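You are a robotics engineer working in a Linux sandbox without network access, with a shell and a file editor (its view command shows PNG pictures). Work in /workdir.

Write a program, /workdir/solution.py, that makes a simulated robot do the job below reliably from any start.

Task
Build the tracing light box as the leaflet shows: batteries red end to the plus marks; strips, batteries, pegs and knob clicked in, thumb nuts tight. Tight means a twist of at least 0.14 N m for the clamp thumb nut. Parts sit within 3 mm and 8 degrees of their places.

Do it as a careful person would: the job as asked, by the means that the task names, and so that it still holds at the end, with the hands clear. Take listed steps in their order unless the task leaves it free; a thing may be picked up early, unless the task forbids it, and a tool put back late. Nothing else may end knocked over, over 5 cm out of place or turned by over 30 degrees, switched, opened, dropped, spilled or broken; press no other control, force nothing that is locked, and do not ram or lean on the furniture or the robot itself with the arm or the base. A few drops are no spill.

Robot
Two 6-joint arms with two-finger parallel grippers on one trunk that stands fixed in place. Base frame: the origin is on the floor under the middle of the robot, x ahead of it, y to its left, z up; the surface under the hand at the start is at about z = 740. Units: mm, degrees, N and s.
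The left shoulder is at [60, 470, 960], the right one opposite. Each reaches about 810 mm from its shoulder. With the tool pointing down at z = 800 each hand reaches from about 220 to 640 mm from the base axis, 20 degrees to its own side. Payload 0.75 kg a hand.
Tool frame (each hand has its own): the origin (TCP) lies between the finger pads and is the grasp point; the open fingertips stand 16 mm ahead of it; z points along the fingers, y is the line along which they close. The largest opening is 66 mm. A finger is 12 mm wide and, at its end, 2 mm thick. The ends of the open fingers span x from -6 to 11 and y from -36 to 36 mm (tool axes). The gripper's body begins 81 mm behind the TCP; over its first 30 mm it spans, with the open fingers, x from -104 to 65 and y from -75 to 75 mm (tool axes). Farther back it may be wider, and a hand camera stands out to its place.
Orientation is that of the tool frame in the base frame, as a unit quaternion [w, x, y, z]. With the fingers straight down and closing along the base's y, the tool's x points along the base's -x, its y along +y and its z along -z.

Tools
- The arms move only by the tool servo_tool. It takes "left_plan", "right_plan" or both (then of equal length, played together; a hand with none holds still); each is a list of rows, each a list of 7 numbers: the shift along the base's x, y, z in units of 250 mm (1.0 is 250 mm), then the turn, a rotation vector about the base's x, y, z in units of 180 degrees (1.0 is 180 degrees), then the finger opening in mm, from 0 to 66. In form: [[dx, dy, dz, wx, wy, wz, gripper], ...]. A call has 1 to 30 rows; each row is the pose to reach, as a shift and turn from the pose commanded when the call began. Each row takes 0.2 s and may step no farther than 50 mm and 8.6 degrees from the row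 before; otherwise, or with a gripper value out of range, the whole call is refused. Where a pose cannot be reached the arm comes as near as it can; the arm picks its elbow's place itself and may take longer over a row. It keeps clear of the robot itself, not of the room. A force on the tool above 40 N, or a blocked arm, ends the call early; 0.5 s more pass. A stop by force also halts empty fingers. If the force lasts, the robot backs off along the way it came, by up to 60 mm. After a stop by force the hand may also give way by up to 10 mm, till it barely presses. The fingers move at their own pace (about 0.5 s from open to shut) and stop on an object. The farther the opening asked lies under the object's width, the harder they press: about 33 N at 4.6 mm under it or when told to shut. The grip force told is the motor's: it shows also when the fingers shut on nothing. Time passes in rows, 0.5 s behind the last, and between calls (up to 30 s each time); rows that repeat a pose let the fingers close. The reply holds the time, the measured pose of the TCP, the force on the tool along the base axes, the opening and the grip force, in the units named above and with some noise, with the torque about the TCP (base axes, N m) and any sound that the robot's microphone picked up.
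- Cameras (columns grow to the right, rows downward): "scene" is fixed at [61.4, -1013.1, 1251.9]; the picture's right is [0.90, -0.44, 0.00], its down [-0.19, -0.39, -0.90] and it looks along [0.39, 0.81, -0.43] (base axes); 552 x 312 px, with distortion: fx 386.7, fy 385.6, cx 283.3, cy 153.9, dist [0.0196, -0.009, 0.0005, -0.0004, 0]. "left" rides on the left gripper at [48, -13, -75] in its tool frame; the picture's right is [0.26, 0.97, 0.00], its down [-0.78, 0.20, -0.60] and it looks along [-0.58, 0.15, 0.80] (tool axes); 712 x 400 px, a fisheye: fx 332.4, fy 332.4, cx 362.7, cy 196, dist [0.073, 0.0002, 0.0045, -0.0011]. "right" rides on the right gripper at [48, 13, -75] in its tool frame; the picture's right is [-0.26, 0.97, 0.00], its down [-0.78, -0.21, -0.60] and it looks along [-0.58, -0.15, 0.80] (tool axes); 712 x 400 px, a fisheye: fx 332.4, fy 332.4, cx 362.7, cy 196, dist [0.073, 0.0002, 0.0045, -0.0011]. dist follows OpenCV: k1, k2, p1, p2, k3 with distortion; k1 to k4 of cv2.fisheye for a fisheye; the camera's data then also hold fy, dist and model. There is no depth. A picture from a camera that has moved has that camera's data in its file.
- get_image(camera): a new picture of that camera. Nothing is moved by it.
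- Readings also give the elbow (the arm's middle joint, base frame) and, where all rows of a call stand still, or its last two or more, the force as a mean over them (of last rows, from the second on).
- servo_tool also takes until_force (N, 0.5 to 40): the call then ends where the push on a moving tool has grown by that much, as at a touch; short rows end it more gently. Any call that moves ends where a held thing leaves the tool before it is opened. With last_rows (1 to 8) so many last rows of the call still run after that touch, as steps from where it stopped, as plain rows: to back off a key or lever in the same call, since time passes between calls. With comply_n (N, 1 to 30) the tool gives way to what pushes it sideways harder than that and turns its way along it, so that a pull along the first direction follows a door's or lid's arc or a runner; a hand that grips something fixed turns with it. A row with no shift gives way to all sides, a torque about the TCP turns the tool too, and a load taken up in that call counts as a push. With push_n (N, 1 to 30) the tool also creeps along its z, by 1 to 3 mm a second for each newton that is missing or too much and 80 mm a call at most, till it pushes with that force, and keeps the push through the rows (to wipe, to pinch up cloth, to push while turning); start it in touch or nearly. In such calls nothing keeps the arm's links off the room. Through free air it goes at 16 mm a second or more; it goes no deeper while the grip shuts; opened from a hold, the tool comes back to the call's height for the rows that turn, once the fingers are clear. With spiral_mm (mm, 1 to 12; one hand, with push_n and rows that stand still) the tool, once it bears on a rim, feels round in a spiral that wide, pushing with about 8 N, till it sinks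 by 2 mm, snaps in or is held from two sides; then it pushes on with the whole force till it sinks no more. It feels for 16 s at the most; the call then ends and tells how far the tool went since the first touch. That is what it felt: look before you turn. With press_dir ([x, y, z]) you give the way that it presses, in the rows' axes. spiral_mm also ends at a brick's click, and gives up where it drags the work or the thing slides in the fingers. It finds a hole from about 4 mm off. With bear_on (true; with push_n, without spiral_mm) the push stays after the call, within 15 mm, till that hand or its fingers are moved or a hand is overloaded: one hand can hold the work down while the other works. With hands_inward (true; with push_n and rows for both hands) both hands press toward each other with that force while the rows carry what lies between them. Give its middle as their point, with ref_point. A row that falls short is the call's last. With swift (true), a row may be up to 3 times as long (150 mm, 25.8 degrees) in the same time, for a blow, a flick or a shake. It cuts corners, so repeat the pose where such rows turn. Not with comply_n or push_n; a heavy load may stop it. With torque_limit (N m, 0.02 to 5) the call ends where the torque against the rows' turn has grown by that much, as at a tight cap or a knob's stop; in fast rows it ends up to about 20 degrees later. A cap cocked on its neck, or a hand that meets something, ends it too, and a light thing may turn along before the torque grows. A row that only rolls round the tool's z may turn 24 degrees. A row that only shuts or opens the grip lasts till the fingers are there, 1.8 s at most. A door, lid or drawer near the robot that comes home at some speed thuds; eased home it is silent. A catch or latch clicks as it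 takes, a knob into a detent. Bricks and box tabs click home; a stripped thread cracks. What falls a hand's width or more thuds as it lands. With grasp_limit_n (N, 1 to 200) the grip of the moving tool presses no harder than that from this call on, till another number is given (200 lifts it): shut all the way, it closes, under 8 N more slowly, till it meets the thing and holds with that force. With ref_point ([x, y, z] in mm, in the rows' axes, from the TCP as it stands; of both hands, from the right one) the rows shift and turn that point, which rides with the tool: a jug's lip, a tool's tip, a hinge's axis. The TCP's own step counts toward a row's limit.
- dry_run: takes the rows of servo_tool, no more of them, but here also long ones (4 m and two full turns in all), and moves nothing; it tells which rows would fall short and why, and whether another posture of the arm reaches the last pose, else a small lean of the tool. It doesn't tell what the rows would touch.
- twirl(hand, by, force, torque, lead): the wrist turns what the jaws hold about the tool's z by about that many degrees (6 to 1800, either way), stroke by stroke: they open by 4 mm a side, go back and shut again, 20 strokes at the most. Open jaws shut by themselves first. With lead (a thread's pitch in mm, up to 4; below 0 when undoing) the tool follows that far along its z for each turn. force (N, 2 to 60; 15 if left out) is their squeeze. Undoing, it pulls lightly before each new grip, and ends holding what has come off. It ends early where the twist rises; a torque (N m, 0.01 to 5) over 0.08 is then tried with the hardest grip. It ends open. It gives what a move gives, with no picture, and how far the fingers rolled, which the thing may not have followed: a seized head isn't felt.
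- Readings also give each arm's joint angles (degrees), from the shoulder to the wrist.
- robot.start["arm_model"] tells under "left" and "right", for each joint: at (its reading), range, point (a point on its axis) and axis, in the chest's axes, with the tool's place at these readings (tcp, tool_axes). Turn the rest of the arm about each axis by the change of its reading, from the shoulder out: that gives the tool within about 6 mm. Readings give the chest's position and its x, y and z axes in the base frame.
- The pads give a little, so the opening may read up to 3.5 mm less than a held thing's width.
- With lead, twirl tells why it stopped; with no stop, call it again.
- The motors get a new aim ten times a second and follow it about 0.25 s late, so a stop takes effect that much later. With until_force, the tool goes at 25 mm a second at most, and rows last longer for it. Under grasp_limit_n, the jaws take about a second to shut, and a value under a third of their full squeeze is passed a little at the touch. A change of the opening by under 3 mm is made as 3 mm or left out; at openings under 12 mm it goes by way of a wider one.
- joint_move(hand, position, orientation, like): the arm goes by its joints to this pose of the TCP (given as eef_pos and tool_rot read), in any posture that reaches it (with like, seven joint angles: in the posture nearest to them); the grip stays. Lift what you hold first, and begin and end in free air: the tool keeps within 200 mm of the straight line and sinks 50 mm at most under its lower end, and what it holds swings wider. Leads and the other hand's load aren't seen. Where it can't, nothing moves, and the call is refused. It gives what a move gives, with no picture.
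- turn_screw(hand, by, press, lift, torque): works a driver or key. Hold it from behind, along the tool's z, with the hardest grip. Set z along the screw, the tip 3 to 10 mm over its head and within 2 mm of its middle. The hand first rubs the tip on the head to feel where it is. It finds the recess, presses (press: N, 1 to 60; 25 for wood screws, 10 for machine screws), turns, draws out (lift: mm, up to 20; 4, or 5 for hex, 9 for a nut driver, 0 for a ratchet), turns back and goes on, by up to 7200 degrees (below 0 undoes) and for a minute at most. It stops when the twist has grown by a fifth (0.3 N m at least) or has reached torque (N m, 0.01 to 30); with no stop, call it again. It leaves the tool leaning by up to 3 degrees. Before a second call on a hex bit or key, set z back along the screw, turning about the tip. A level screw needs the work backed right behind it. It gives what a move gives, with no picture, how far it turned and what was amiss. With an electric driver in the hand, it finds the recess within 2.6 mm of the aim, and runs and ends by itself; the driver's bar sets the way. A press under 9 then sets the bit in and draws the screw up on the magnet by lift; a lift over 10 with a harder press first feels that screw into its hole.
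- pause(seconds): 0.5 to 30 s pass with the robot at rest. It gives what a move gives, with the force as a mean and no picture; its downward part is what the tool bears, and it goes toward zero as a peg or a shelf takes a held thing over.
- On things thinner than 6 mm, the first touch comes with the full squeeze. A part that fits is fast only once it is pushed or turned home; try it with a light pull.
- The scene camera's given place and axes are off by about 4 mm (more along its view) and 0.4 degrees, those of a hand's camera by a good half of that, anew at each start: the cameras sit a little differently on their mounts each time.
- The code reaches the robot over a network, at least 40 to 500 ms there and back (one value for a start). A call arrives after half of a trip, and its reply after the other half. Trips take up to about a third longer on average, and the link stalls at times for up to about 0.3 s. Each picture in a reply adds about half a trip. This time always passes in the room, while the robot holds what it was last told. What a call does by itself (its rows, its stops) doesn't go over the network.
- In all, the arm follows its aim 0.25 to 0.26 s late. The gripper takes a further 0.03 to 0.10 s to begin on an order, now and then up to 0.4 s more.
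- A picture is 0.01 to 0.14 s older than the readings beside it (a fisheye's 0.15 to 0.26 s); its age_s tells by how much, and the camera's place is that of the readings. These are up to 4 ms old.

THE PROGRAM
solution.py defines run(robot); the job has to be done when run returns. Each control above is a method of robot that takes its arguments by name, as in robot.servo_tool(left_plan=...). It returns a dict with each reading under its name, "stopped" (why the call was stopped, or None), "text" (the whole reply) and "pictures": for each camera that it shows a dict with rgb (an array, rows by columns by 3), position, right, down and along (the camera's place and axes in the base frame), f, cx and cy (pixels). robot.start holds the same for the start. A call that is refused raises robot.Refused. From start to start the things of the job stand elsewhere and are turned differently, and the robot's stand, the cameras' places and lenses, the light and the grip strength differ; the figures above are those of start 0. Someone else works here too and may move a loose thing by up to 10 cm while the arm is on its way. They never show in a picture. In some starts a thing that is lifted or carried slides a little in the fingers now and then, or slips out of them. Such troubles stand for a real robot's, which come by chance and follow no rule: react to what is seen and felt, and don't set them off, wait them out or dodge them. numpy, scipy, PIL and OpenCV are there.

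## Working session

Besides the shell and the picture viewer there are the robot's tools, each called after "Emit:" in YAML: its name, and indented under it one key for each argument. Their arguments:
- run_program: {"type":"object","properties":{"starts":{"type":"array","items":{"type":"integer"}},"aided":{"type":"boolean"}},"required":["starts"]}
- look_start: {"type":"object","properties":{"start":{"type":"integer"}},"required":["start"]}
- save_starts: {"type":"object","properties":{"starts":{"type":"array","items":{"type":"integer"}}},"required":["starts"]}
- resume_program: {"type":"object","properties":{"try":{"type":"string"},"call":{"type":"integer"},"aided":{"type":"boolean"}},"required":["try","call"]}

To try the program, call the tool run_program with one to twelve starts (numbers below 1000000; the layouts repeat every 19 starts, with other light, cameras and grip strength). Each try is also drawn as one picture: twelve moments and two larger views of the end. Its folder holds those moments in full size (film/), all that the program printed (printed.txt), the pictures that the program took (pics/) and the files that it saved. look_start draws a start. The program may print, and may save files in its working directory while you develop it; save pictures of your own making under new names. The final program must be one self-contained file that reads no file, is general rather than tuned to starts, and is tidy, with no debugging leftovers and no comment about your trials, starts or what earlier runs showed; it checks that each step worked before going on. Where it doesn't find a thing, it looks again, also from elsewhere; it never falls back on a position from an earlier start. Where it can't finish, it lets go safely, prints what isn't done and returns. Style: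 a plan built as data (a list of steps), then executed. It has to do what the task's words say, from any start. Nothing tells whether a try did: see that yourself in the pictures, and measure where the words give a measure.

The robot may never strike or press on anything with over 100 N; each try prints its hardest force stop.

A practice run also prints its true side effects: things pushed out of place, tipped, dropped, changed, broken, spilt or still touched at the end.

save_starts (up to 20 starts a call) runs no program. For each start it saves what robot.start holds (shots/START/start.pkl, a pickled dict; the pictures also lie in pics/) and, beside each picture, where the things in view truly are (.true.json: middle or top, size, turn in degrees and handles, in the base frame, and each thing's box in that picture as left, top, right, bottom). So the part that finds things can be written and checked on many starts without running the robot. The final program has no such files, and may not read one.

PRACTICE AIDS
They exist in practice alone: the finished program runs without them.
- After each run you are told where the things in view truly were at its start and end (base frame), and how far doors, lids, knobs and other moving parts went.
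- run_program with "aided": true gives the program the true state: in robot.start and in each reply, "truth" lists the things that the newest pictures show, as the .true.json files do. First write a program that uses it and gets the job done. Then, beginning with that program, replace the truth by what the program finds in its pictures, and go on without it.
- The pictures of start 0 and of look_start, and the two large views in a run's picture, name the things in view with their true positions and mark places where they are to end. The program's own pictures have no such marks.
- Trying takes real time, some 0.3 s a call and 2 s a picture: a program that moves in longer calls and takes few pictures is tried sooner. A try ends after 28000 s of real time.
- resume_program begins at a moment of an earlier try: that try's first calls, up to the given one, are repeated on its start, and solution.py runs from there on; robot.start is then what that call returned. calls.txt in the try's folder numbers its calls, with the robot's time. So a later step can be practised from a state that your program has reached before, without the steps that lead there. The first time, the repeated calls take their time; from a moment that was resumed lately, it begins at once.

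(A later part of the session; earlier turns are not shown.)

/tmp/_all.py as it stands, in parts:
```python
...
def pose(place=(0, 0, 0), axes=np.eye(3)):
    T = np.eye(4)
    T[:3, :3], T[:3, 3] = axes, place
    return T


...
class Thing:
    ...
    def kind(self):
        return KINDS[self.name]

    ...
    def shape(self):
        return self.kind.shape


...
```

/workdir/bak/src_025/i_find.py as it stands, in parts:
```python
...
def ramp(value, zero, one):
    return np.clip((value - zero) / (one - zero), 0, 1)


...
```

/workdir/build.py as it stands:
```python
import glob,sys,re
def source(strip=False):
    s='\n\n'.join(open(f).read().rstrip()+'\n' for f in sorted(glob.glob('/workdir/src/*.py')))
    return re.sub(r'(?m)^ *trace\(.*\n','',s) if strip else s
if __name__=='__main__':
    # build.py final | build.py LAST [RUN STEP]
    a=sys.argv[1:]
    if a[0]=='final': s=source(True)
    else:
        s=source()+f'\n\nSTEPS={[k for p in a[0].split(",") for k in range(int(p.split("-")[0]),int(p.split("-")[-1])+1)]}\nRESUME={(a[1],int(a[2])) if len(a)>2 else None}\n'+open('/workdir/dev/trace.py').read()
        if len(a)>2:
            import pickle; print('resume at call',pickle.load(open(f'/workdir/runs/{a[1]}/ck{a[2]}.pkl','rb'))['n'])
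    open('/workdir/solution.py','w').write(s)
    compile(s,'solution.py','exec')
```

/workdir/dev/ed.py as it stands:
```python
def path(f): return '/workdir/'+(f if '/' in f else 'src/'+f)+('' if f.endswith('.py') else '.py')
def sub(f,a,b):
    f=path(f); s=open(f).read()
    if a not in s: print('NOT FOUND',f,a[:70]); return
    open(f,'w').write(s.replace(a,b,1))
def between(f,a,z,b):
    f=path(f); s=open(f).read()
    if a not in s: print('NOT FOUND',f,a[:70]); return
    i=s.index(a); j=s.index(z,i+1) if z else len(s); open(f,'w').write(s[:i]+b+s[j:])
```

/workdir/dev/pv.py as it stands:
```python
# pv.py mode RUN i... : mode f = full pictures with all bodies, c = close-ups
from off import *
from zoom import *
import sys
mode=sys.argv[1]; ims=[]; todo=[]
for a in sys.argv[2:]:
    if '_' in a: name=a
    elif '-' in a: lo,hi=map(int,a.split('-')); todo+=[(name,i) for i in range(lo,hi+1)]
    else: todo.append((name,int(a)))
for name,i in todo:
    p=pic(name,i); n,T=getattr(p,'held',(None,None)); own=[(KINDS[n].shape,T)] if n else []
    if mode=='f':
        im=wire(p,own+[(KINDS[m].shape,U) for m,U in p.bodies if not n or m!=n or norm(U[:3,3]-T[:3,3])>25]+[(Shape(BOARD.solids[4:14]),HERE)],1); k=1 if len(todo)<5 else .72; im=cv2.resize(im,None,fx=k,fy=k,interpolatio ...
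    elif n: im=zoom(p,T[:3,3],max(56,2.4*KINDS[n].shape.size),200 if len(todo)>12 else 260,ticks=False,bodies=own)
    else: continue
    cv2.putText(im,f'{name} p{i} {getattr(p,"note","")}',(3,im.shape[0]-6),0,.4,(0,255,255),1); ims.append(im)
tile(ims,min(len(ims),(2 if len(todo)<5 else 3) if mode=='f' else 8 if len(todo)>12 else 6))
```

```bash
cd /workdir && ./lg 036_74 6 7 | cut -c1-170 | grep -v "feel\|push" | head -50
```

```text
300#143 ===== 6 click in LED strip 1
300#143 move strip [-202.9 -145.7 7.1] t1 w1.54 left c3.0 tilt6/5 w12 j25/25 tip[0.2 0. -2.5]
312#146 refit strip [-202.4 -145.9 7.1] t4 w1.56 p0 m0.66
317#149 miss [-0.3 0.9 0.6]
326#153 NOREG p1 0.05 n836
326#153 TROUBLE the board has moved
341#160 settled [-9.6 30.6 -0. ] -1.5260354063965031
346#163 held 0.45 [1.1 -0.2 -0.2 0.3 0.2 -0.1] p4 m0.62 o 11.0
370#173 refit strip [-175.5 -122.4 6.6] t5 w1.59 p5 m0.73
370#173 move strip [-175.5 -122.4 6.6] t5 w1.59 left c1.3 tilt7/5 w12 j25/25 tip[0.2 0. -2.5]
382#176 refit strip [-175.5 -122.7 6.9] t5 w1.49 p6 m0.66
386#178 miss [0.4 -0.6 0.7]
392#182 held 0.49 [-0.5 0. -0.2 -0.6 -0.3 0.2] p7 m0.66 o 11.0
410#188 held 0.47 [-0. 0.1 0. -0.6 -0.3 0.1] p8 m0.64 o 11.0
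421#191 > heard: snap
428#197 inspect [0.4 1.7 0.8] w1.41 f0.46 p9 m0.69
428#197 ===== 7 click in LED strip 2
428#197 move strip [-70. -230.2 6.7] t5 w1.48 right c2.9 tilt5/0 w12 j25/25 tip[0. 0. -2.5] LAY[-176. -121.] t0 lean0 on1
439#200 refit strip [-69.6 -230.3 7.1] t1 w1.62 p10 m0.65
443#202 miss [0.3 -0.2 -0. ]
449#206 held 0.58 [0.2 0.2 -0.7 0.1 0.8 -0.2] p11 m0.66 o 11.0
459#212 refit strip [-176.3 -120.9 7.2] t3 w1.51 p12 m0.70
459#212 move strip [-176.3 -120.9 7.2] t3 w1.51 left c1.1 tilt7/5 w12 j25/25 tip[0.2 0. -2.5]
471#215 refit strip [-176.2 -120.7 6.9] t4 w1.53 p13 m0.66
475#217 miss [-0.6 -0.3 0.7]
482#221 held 0.48 [-0.1 -0. -0.2 -0.1 0.2 0.2] p14 m0.69 o 11.0
488#225 held 0.49 [-0. -0. 0. -0.1 -0.2 0.1] p15 m0.68 o 11.0
499#228 > heard: snap
506#234 inspect [0.3 1.6 0.8] w1.38 f0.47 p16 m0.71
```

```bash
cd /workdir && ./lg 034_84 10 10 | cut -c1-190 | grep "move\|TROUB\|reloc" | head -24; ./lg 034_85 9 9 | cut -c1-190 | grep -v "feel\|push" | head -24; ./lg 034_84 1 1 | cut -c1-150 | head -40
```

```text
736#348 move strip [219.9 -266.4 -3.4] t87 w1.09 right c46.4 tilt31/30 w13 j38/26 tip[-0.2 0.4 0. ] LAY[-128. -97.] t90 lean0 on32
814#379 move strip [169.2 -292.1 -4.3] t83 w1.39 AMB right c14.3 tilt9/52 w13 j26/20 tip[25. -0.5 0. ] LAY[48. -289.] t0 lean38 on4
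836#389 move strip [168.4 -294.2 -1.9] t177 w1.44 AMB right c45.1 tilt14/52 w12 j29/19 tip[0.5 0. -1.9] LAY[-168. -121.] t90 lean40 on33
853#397 relocate strip [167.3 -292.8 -3.4] t90 w0.68 AMB p92 m0.61 True
859#399 move strip [169.6 -305.6 -0.3] t177 w1.38 AMB right c44.0 tilt11/51 w12 j29/19 tip[-0.2 0. 1. ] LAY[-168. -121.] t90 lean40 on33
895#411 move strip [171.4 -314.9 -0.2] t173 w1.39 AMB right c41.3 tilt9/50 w12 j25/19 tip[-0.1 0. 1. ] LAY[-168. -121.] t90 lean40 on33
917#421 move strip [173. -326. -1.] t173 w1.41 AMB right c41.1 tilt7/50 w12 j25/19 tip[0. 0. 1.] LAY[-168. -121.] t90 lean40 on33
938#431 move strip [169.3 -292. -4.6] t82 w1.42 AMB right c14.4 tilt10/52 w13 j26/20 tip[25. -0.5 0. ] LAY[48. -289.] t0 lean38 on4
990#455 relocate strip [41.4 -282.1 6.9] t7 w0.59 p115 m0.65 True
990#455 move strip [40.6 -281.8 6.9] t4 w1.37 right c4.3 tilt20/20 w12 j25/25 tip[-0.3 0. -0.9]
542#268 ===== 9 click in LED strip 4
542#268 move strip [164.4 -369. -3.8] t88 w1.19 right c12.9 tilt10/53 w13 j26/20 tip[-0.3 2. 0. ] LAY[-160. -145.] t0 lean38 on1
552#271 refit strip [164.9 -368.8 -3. ] t90 w1.34 AMB p62 m0.73
562#274 refit strip [165.1 -368.6 -2.4] t90 w1.31 AMB p63 m0.56
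570#277 refit strip [164.9 -368.8 -2.7] t92 w1.19 AMB p64 m0.73
575#279 NOREG p65 0.73 n57
575#279 refit strip [164. -368.9 -3.1] t90 w1.31 AMB p65 m0.73
584#282 refit strip [164.8 -369.1 -3.3] t89 w1.28 p66 m0.61
584#282 TROUBLE a place is out of reach
592#285 refit strip [164. -369.1 -3.4] t90 w1.28 AMB p67 m0.63
596#287 refit strip [165.7 -368.7 -6.3] t89 w1.29 AMB p68 m0.56
605#290 refit strip [165.7 -369. -5.7] t90 w1.23 AMB p69 m0.68
610#292 NOREG p70 0.77 n55
610#292 refit strip [164.3 -369.2 -2.8] t90 w1.30 AMB p70 m0.77
618#295 refit strip [164.4 -369.2 -3.8] t88 w1.27 p71 m0.62
618#295 move strip [164.4 -369.2 -3.8] t88 w1.27 right c13.1 tilt16/54 w13 j26/20 tip[25.5 -1.9 0. ] LAY[-160. -145.] t0 lean38 on1
623#297 refit strip [165.4 -367.9 -4.5] t84 w1.37 AMB p72 m0.60
626#299 refit strip [165.3 -368.7 -4. ] t85 w1.34 AMB p73 m0.56
634#302 refit strip [164.8 -368.5 -1.1] t176 w1.17 AMB p74 m0.69
640#304 NOREG p75 0.74 n49
640#304 refit strip [162.5 -369.8 -2.9] t90 w1.28 AMB p75 m0.74
648#307 refit strip [163.9 -368.7 -4.3] t89 w1.25 p76 m0.60
656#310 miss [1.2 0.4 -0.4]
675#316 held 0.42 [-0.9 -0.1 0.2 0. 4.5 -0.7] p77 m0.48 o 11.8
46#26 ===== 1 draw the board within easy reach
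80#32 slide 14 [89.1 6.2 0.9] F18 20.0
82#33 slide 13 [81.7 10.7 0.9] F19 20.0
83#34 slide 13 [75.9 14.5 0.9] F18 20.4
85#35 slide 14 [71.3 17.2 1. ] F19 20.4
86#36 slide 15 [66.5 19.7 1.1] F19 20.4
88#37 slide 16 [61.8 21.1 1.2] F19 20.4
89#38 slide 14 [52. 21.2 1.3] F17 20.4
91#39 slide 17 [52. 21.5 1.3] F20 20.4
92#40 slide 14 [39.3 19.2 1.6] F15 20.4
94#41 slide 17 [39.4 19.4 1.4] F19 20.4
95#42 slide 20 [39.2 19.6 1.4] F21 20.4
96#43 slide 23 [39. 19.8 1.5] F17 20.4
98#44 slide 16 [20.1 14.7 1.4] F13 20.0
100#45 slide 19 [19.8 14.8 1.7] F19 20.0
101#46 slide 22 [19.9 15. 1.7] F14 20.0
102#47 slide 25 [20. 15. 1.7] F18 20.0
104#48 slide 28 [19.8 15.1 1.8] F17 20.0
105#49 slide 30 [19.4 15.1 1.8] F21 20.0
107#50 slide 30 [19. 15. 1.7] F22 20.0
108#51 slide 30 [18.8 15. 1.7] F19 20.0
110#52 slide 30 [18.8 15. 1.8] F18 20.0
111#53 slide 30 [18.6 14.9 1.8] F19 20.0
113#54 slide 30 [18.5 14.9 1.8] F19 20.0
114#55 slide 30 [18.5 14.9 1.8] F19 20.0
129#65 board [484. 51.7 747.8] -0.2367764606618636
129#65 TROUBLE the board has not slid far enough
138#70 slide 14 [13.5 5.4 -0.3] F16 20.0
140#71 slide 15 [9.4 6.8 -0.5] F17 20.0
141#72 slide 18 [8.1 7.4 -0.3] F15 20.0
143#73 slide 20 [7.7 7.6 -0.3] F18 20.4
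157#83 board [473.1 53.4 747.7] -1.5497507142350957
194#104 stock missing [] weak []
```

```bash
cd /workdir && ./lg 034_84 10 10 | cut -c1-120 | sed -n 1,62p | grep -v "NOREG\|move"; ./py dev/pv.py f 034_84 84-89 ; sed -n 1,400p src/i_find.py | grep -n "def " 
```

```text
736#348 ===== 10 click in LED strip 5
748#351 refit strip [220.5 -268. -3.5] t91 w1.26 AMB p74 m0.55
751#353 refit strip [217.2 -274. 2. ] t179 w1.15 AMB p75 m0.56
760#356 refit strip [218.3 -272.3 -0.4] t179 w0.98 AMB p76 m0.48
765#358 refit strip [219.5 -266.7 -2.8] t90 w1.25 AMB p77 m0.00
774#361 refit strip [219.7 -266.9 -3.7] t90 w1.49 AMB p78 m0.54
782#364 drag 0 [1.2 0.4 -0.5] F-0 0.0
787#365 drag 5 [-1.5 2.3 -0.8] F-2 0.0
795#371 refit strip [168.8 -293.1 -3.4] t91 w1.24 AMB p79 m0.48
799#373 refit strip [168.4 -294.1 -2. ] t176 w1.27 AMB p80 m0.56
806#375 refit strip [168.2 -293.4 -2.2] t177 w1.21 AMB p81 m0.78
810#377 refit strip [167.6 -293. -3.5] t90 w1.18 AMB p82 m0.62
814#379 refit strip [169.2 -292.1 -4.3] t83 w1.39 AMB p83 m0.55
818#381 refit strip [168.8 -288.8 -5.4] t79 w1.25 AMB p84 m0.52
821#383 refit strip [167.5 -292.9 -2. ] t177 w1.19 AMB p85 m0.74
827#385 refit strip [167.5 -293.8 -1.7] t177 w1.15 AMB p86 m0.78
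831#387 refit strip [167.8 -293. -3.3] t89 w1.17 AMB p87 m0.62
836#389 refit strip [168.4 -294.2 -1.9] t177 w1.44 AMB p88 m0.58
839#391 refit strip [167.6 -294.5 -2.5] t180 w1.35 AMB p89 m0.54
842#393 refit strip [169.3 -292.4 -4.1] t168 w1.27 AMB p90 m0.56
849#395 refit strip [169.2 -292.9 -3.1] t169 w1.19 AMB p91 m0.78
853#397 refit strip [169.2 -292.9 -3.1] t169 w0.68 AMB p92 m0.61
853#397 relocate strip [167.3 -292.8 -3.4] t90 w0.68 AMB p92 m0.61 True
853#397 refit strip [167.3 -292.8 -3.4] t90 w1.19 AMB p92 m0.61
859#399 refit strip [169.6 -305.6 -0.3] t177 w1.38 AMB p93 m0.56
870#402 refit strip [167.7 -292.7 -1.5] t178 w1.47 AMB p94 m0.71
880#405 refit strip [167.6 -292.1 -1.6] t179 w1.33 AMB p95 m0.56
886#407 refit strip [167.8 -293.2 -2.2] t179 w1.25 AMB p96 m0.78
890#409 refit strip [167.1 -293. -3.5] t90 w1.19 AMB p97 m0.63
895#411 refit strip [171.4 -314.9 -0.2] t173 w1.39 AMB p98 m0.56
898#413 refit strip [170.6 -317.8 -1.9] t179 w1.10 AMB p99 m0.52
901#415 refit strip [168.5 -293.1 -3.4] t175 w1.25 AMB p100 m0.56
908#417 refit strip [168.7 -293. -3.1] t172 w1.21 AMB p101 m0.78
912#419 refit strip [165.8 -292.5 -1.7] t178 w1.19 AMB p102 m0.60
917#421 refit strip [173. -326. -1.] t173 w1.41 AMB p103 m0.56
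920#423 refit strip [171.9 -328.3 -1.3] t179 w0.84 AMB p104 m0.53
922#425 refit strip [169.2 -292. -4.5] t81 w1.18 AMB p105 m0.55
929#427 refit strip [169.2 -292.7 -3.8] t83 w1.17 AMB p106 m0.78
933#429 refit strip [167.9 -293.1 -3.2] t89 w1.23 AMB p107 m0.61
938#431 refit strip [169.3 -292. -4.6] t82 w1.42 AMB p108 m0.57
942#433 refit strip [168.8 -289. -4.7] t80 w1.21 AMB p109 m0.53
945#435 refit strip [167.5 -294.3 -1.2] t178 w1.18 AMB p110 m0.74
951#437 refit strip [167.8 -293.3 -2.2] t178 w1.14 AMB p111 m0.79
955#439 refit strip [168.2 -293. -3.8] t90 w1.13 AMB p112 m0.62
961#441 refit strip [169.4 -292.3 -5.2] t84 w1.17 AMB p113 m0.56
968#444 miss [0.1 -0. -0.4]
978#448 held 0.25 [-0.6 -0.4 0.3 -0.1 -1.7 -0.8] p114 m0.75 o 11.8
990#455 refit strip [48. -289. 6.3] t0 w0.59 p115 m0.65
12:def paint_images(picture):
23:    def whole(small):
26:    def table_mean(image):
55:def likeness(picture, paints, pixels):
64:def height_map(bodies):
77:def paint_map(pictures, paints, heights):
92:def find_leaflet(pictures):
106:def candidates(kind, pictures, heights, allowed):
124:def evidence(kind, T, views):
160:def marked(kind, T, views):
188:def lying_spread(place, lift, lean, turn):
192:def askew(kind, T):
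199:def set_down(kind, place, axes):
204:def settled(kind, T):
211:def off_fittings(points):
216:def lying_flat(kind, T):
228:def worth_of(kind, fit, views):
237:def led_slip(kind, T, views):
260:def fit_part(kind, views, guess, spread, reaches, tries=40):
262:    def farther(fit, by):
265:    def merit(fit):
280:def fit_near(kind, guess, views):
295:def best_of(accounts):
299:def identify(kind, spot, yaw, views):
328:def best_views(pictures, point, size, others, count=3):
338:def search(wanted, pictures, bodies, heights, allowed):
```

View /workdir/v/a.png

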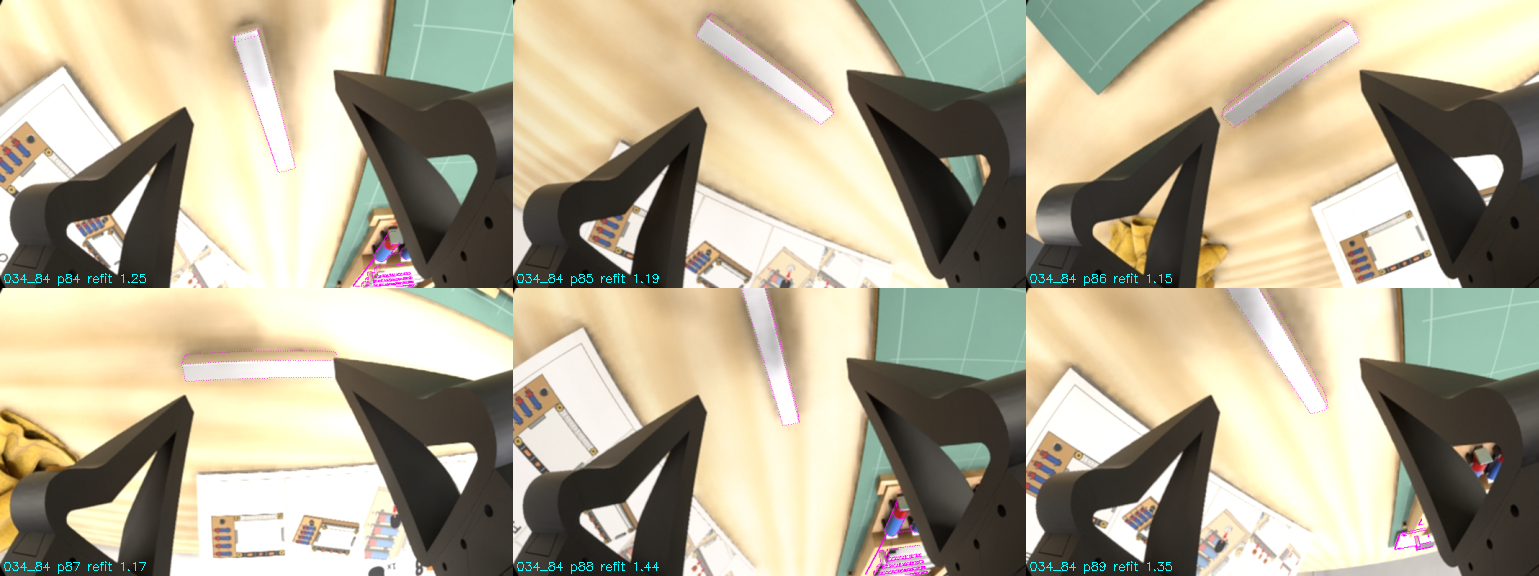

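```bash
cd /workdir && sed -n 120,357p src/i_find.py
```

```text
    return [(np.r_[MAP[i, j], heights[i, j] + kind.raised], yaws[np.argmax([r[i, j] for r in responses])])
            for i, j in sorted(peaks, key=lambda peak: -best[tuple(peak)])]


def evidence(kind, T, views):
    """How well the colours in the views bear out a part at this pose (up to 1), and the shift that they suggest."""
    score, shift, weight = 0.0, np.zeros(3), 0.0
    for picture, others in views:
        outline = picture.project(apply(T, kind.shape.skin))
        scale = picture.focal[0] / norm(T[:3, 3] - picture.pose[:3, 3])
        step = max(np.sqrt(cv2.contourArea(cv2.convexHull(outline.astype(np.float32))) / 350), 0.9)
        margin = int(max((7 if kind.shape.size < 20 else 4) * scale / step, 2))
        low = np.maximum(outline.min(0) - margin * step, 0)
        high = np.minimum(outline.max(0) + margin * step, picture.free.shape[::-1])
        if (high - low < 2 * step).any():
            continue
        pixels = np.dstack(np.meshgrid(np.arange(low[0], high[0], step), np.arange(low[1], high[1], step)))
        hull = np.zeros(pixels.shape[:2], np.uint8)
        cv2.fillConvexPoly(hull, cv2.convexHull(np.round((outline - low) / step).astype(np.int32)), 1)
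        pixels = pixels[(cv2.dilate(hull, np.ones((2 * margin + 1,) * 2, np.uint8)) > 0) & picture.shows(pixels)]
        scene = Scene([(kind.shape, T)] + others)
        _, solid, normal = scene.cast(picture.pose[:3, 3], picture.rays(pixels))
        paint, own = scene.looks(solid, normal)[0], (solid >= 0) & (solid < scene.first[1])
        painted = np.isin(paint, [PAINT[name] for name in kind.paints])
        counted = own & (painted | (normal[:, 2] > 0.7) & (paint == PAINT["alloy"]))
        if counted.sum() > 10:
            inside = likeness(picture, kind.paints, pixels)
            for name in {"blue", "red"} & set(kind.paints):
                inside = np.where(paint == PAINT[name], likeness(picture, [name], pixels), inside)
            around = ~own & ~painted & ~np.isin(paint, (PAINT["alloy"], PAINT["hole"]))
            outside = likeness(picture, [name for name in kind.paints if name not in ("led", "grey")], pixels)
            sharp = counted.sum() * (step / scale) ** 2 * min(scale, 2.5) ** 2
            score += sharp * (inside[counted].sum() - 0.7 * outside[around].sum()) / counted.sum()
            share = np.where(own | around, outside, 0) + 1e-6
            middles = picture.on_level(np.array([pixels[own].mean(0), share @ pixels / share.sum()]), T[2, 3])
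            shift += sharp * (middles[1] - middles[0])
            weight += sharp
    return score / max(weight, 1e-9), shift / max(weight, 1e-9)


def marked(kind, T, views):
    """How well the views show a small part's LEDs or hole where this pose has them, from -1 to 1; 0 if hidden."""
    shape = kind.shape
    marks = np.flatnonzero(np.isin(shape.paint, (PAINT["led"], PAINT["hole"])))
    if len(marks) == 0 or shape.size > 60:
        return 0.0
    leds = shape.paint[marks[0]] == PAINT["led"]
    votes = [0.0]
    for (picture, others), face in itertools.product(views, BOTH):
        eye = picture.pose[:3, 3]
        sharp = face * unit(eye - T[:3, 3]) @ T[:3, 2] * picture.focal[0] / norm(eye - T[:3, 3])
        if sharp < 0.3:
            continue
        height = (shape.high if face > 0 else shape.low)[2] * Z
        spots = shape.middle[marks] * (1, 1, 0) if leds else 1.6 * COMPASS
        points = apply(T, np.vstack([spots, spots + (5, 0, 0) if leds else 6.5 * COMPASS]) + height)
        depth = Scene([(shape, T)] + others).cast(eye, unit(points - eye))[0]
        pixels = picture.project(points)
        clear = (picture.shows(pixels) & (depth > np.linalg.norm(points - eye, axis=1) - 1.5)).reshape(2, -1).all(0)
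        if clear.sum() >= 3:
            spot, side = picture.colours(pixels).reshape(2, -1, 3)[:, clear] + 10
            contrast = (np.median(side[:, 2] / side[:, 1] - spot[:, 2] / spot[:, 1]) / 0.05 if leds
                        else (1 - spot.mean() / side.mean()) / 0.1)
            there = abs(shape.middle[marks[0], 2] + face * shape.half[marks[0], 2] - height[2]) < 1
            votes.append((np.clip(contrast - 1, -1, 1) if there else np.clip(1 - contrast, -1, 0)) * min(sharp, 1))
    return float(np.clip(max(votes) + min(votes), -1, 1))


def lying_spread(place, lift, lean, turn):
    return np.diag(np.array([place, place, lift, lean, lean, turn], float) ** 2)


def askew(kind, T):
    """By how many degrees a part is off the nearest of the ways in which it lies on a level surface."""
    if kind.round:
        return min(abs(angle(T[:3, 2], Z) - angle(s * axes[:, 2], Z)) for axes, _ in kind.rests for s in BOTH)
    return min(angle(T[2, :3], s * axes[2]) for axes, _ in kind.rests for s in BOTH)


def set_down(kind, place, axes):
    """The pose of a part with these axes that touches the mat at a place."""
    return pose(np.r_[place[:2], -(kind.shape.skin @ axes[2]).min()], axes)


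def settled(kind, T):
    """The pose nearest to this one in which a part lies on the bare mat or table."""
    ups = np.array([T[:3, :3] @ (axes[2] @ twin) for axes, _ in kind.rests for twin in kind.twins])
    up = ups[ups[:, 2].argmax()]
    return shifted(set_down(kind, T[:3, 3], rot(np.cross(up, Z), angle(up, Z)) @ T[:3, :3]), level(T[:3, 3]) * Z)


def off_fittings(points):
    """How far these points stay from what stands on the board, seen from above; below 0 if any lies over it."""
    return Scene([(FITTINGS, HERE)]).distance(np.c_[points[:, :2], level(points) + 2], 5).min()


def lying_flat(kind, T):
    """The pose nearest to this one in which a part lies flat on its rails, the mat or the table; None if it must lean."""
    flat, small = settled(kind, T), kind.shape.size < 20
    if kind.raised:
        railed = shifted(flat, (kind.raised - level(T[:3, 3])) * Z)
        under = RAILS[Scene([(kind.shape, railed)]).distance(RAILS + Z, 1) < 0] - T[:3, 3]
        if len(under):
            return railed if (under @ COMPASS.T).max(0).min() > 5 else None
    outline = apply(T, kind.shape.skin * (0.9 if small else 1.1))
    return flat if np.ptp(level(outline)) == 0 and off_fittings(outline) > (-1 if small else 2) else None


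def worth_of(kind, fit, views):
    """How well the views bear out a fit. Glare has no edges; a large part has its colour even where it is ill placed;
    on the pale fittings, a strip needs its LEDs to be seen."""
    marks = marked(kind, fit.pose, views)
    return (evidence(kind, fit.pose, views)[0] + 0.6 * fit.match + 0.25 * marks - 0.003 * askew(kind, fit.pose)
            - 0.03 * (fit.pose[2, 2] < -0.7) - 0.3 * ramp(fit.match, 0.12, 0.03) - 0.5 * ramp(fit.match, 0.45, 0.25) * (kind.shape.size > 60)
            - 0.55 * (kind.pitch and marks < 0.3 and off_fittings(fit.pose[None, :3, 3]) < 2))


def led_slip(kind, T, views):
    """By how many whole LEDs a strip lies farther along than this pose has it; None if the views show no row of them."""
    leds = kind.shape.middle[kind.shape.paint == PAINT["led"]]
    places = np.arange(-5, len(leds) + 5)
    spots = leds[0] + kind.pitch * places[:, None] * X
    points = apply(T, np.vstack([spots + way * kind.pitch / 2 * X for way in (0, -1, 1)]))
    votes, lit = np.zeros(len(places)), False
    for picture, others in views:
        eye, pixels = picture.pose[:3, 3], picture.project(points)
        depth = Scene(others).cast(eye, unit(points - eye))[0]
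        sharp = unit(eye - points) @ T[:3, 2] * picture.focal[0] / np.linalg.norm(points - eye, axis=1)
        clear = (picture.shows(pixels) & (depth > np.linalg.norm(points - eye, axis=1) - 1.5) & (sharp > 0.3)).reshape(3, -1).all(0)
        colours = picture.colours(pixels).reshape(3, -1, 3) + 10
        blue = colours[..., 2] / colours[..., 1]
        contrast = np.where(clear, np.minimum(blue[1], blue[2]) - blue[0], 0)
        usual = np.sort(contrast)[-3]
        if usual > 0.06:
            votes, lit = votes + clear * np.clip(3 * contrast / usual - 1, -1, 1), True
    slips = np.arange(-5, 6)
    scores = [votes[(places >= slip) & (places < slip + len(leds))].sum() - 0.3 * abs(slip) for slip in slips]
    return slips[np.argmax(scores)] if lit else None


def fit_part(kind, views, guess, spread, reaches, tries=40):
    """Fits a part. A strip may seem to fit farther along itself, so its LEDs are counted, or else its ends sought."""
    def farther(fit, by):
        return fit_body(views, kind.shape, fit.pose @ pose(by * kind.pitch * X), spread, (8, 3), None, 12)

    def merit(fit):
        return fit.match + 0.6 * evidence(kind, fit.pose, views)[0]
    best = fit_body(views, kind.shape, guess, spread, reaches, None, tries)
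    slip = led_slip(kind, best.pose, views) if kind.pitch else 0
    if slip is not None:
        return farther(best, slip) if slip else best
    for way in BOTH:
        for _ in range(5):
            other = farther(best, way)
            if merit(other) < merit(best) + 0.04:
                break
            best = other
    return best


def fit_near(kind, guess, views):
    """Fits a part that lies much as guessed, flat if it can. A large one may be farther off, and may lie on other parts."""
    flat, size = lying_flat(kind, guess), kind.shape.size
    turn, fits = 3 if size > 20 else 8, []
    for place, reaches in [(2.5, (16, 7, 3)), (7, (40, 16, 7, 3))][:1 + (size > 60)]:
        if flat is not None:
            spread = lying_spread(place, 0.6, min(1.5, 45 / size), turn)
            fit = fit_part(kind, views, flat if askew(kind, guess) < 15 or size > 60 else guess, spread, reaches)
            fits.append((fit.match + (fit.match > 0.45), fit))
        if flat is None or size > 60:
            fit = fit_part(kind, views, guess, lying_spread(place, place, 5, turn), reaches)
            fits.append((fit.match, fit))
    return best_of(fits)[1]


def best_of(accounts):
    return max(accounts, key=lambda account: account[0])


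def identify(kind, spot, yaw, views):
    """Accounts of a part lying near a spot, in the likeliest of the ways it can lie: the worth and the fit of each."""
    guesses, long = [], kind.shape.size > 20
    for rest, (axes, period) in enumerate(kind.rests):
        for turn in yaw + np.arange(0, max(period, 1), 180 if long else 30):
            lying = rot(Z, turn) @ axes
            points = kind.shape.skin @ lying.T
            T = pose(spot - np.r_[(points.min(0) + points.max(0))[:2] / 2, points[:, 2].min()], lying)
            score, shift = evidence(kind, T, views[:2])
            guess = score, T, rest
            if not long:
                guess = max(guess, (evidence(kind, shifted(T, shift), views[:2])[0], shifted(T, shift), rest), key=lambda g: g[0])
            guesses.append(guess)
    for socket, turn in itertools.product(kind.sockets, (0,) if kind.round else range(0, 180, 20)):
        if norm((socket - spot)[:2]) < 12:
            guesses.append((evidence(kind, pose(socket, rot(Z, turn)), views[:2])[0], pose(socket, rot(Z, turn)), -1))
    guesses.sort(key=lambda guess: -guess[0])
    tried, accounts = [], []
    for score, T, rest in guesses:
        if tried and (score < max(0.1, guesses[0][0] - 0.3) or tried.count(rest) >= (2 if long else 3)):
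            continue
        tried.append(rest)
        flat = not kind.raised and lying_flat(kind, T) is not None
        place, lift, lean = (0.6, 0.6, 1.5) if rest < 0 else (2, 0.8, 1.5) if flat else (2, 4, 7)
        fit = fit_part(kind, views, T, lying_spread(place * (1 + long), lift, lean, 6 if long else 12), (10, 4), 24)
        accounts.append((worth_of(kind, fit, views) + 0.12 * (rest < 0), fit))
    return accounts


def best_views(pictures, point, size, others, count=3):
    """Those of the pictures that show most of what lies about a point."""
    around = np.vstack([point + size * COMPASS, point])
    merits = []
    for picture in pictures:
        ray = point - picture.pose[:3, 3]
        merits.append(picture.shows(picture.project(around)).mean() ** 2 * ramp(-unit(ray)[2], 0.1, 0.8) / norm(ray))
    return [(pictures[k], others) for k in np.argsort(merits)[::-1][:count] if merits[k] > 0.1 * max(merits)]


def search(wanted, pictures, bodies, heights, allowed):
    """The parts that the pictures show besides the given bodies; wanted: so many of each of some like kinds."""
    found, failures, total, like = [], 0, sum(wanted.values()), KINDS[next(iter(wanted))]
    for spot, yaw in candidates(like, pictures, heights, allowed):
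        others = bodies + [(KINDS[name].shape, fit.pose) for _, name, fit in map(best_of, found)]
        if Scene(others).distance(spot + np.array([5 * Z, 11 * Z])).min() < 1.5:
            continue
        views = best_views(pictures, spot + (0, 0, 5), like.shape.size, others)
        accounts = [(worth, name, fit) for name in wanted for worth, fit in [best_of(identify(KINDS[name], spot, yaw, views))]]
        worth, name, fit = best_of(accounts)
        if worth > 0.62 and (Scene(others).distance(apply(fit.pose, KINDS[name].shape.skin)) < -1.2).mean() < 0.15 + 0.2 * bool(like.sockets):
            found.append(accounts)
        else:
            failures += 1 if fit.match > 0.1 else 0.25
        if sum(best_of(accounts)[0] > 1.0 for accounts in found) >= total or len(found) + failures >= total + 7:
            break
    found = sorted(found, key=lambda accounts: -best_of(accounts)[0])[:total]
    names = [k for k, count in enumerate(wanted.values()) for _ in range(count)]
    choice = max(set(itertools.permutations(names, len(found))), key=lambda c: sum(a[k][0] for a, k in zip(found, c)))
    return [Thing(name, fit.pose, worth) for worth, name, fit in (accounts[k] for accounts, k in zip(found, choice))]
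```

```bash
cd /workdir && cat > /tmp/e.py <<'E'
from ed import *
sub('i_find.py','''            - 0.03 * (fit.pose[2, 2] < -0.7) - 0.3 * ramp(fit.match, 0.12, 0.03) - 0.5 * ramp(fit.match, 0.45, 0.25) * (kind.shape.size > 60)
''','''            - (0.14 if kind.pitch else 0.03) * (fit.pose[2, 2] < -0.7)
            - 0.3 * ramp(fit.match, 0.12, 0.03) - 0.5 * ramp(fit.match, 0.45, 0.25) * (kind.shape.size > 60)
''')
E
./py /tmp/e.py; cp -r src bak/src_037; python build.py 0-23
```

```text
(no output)
```

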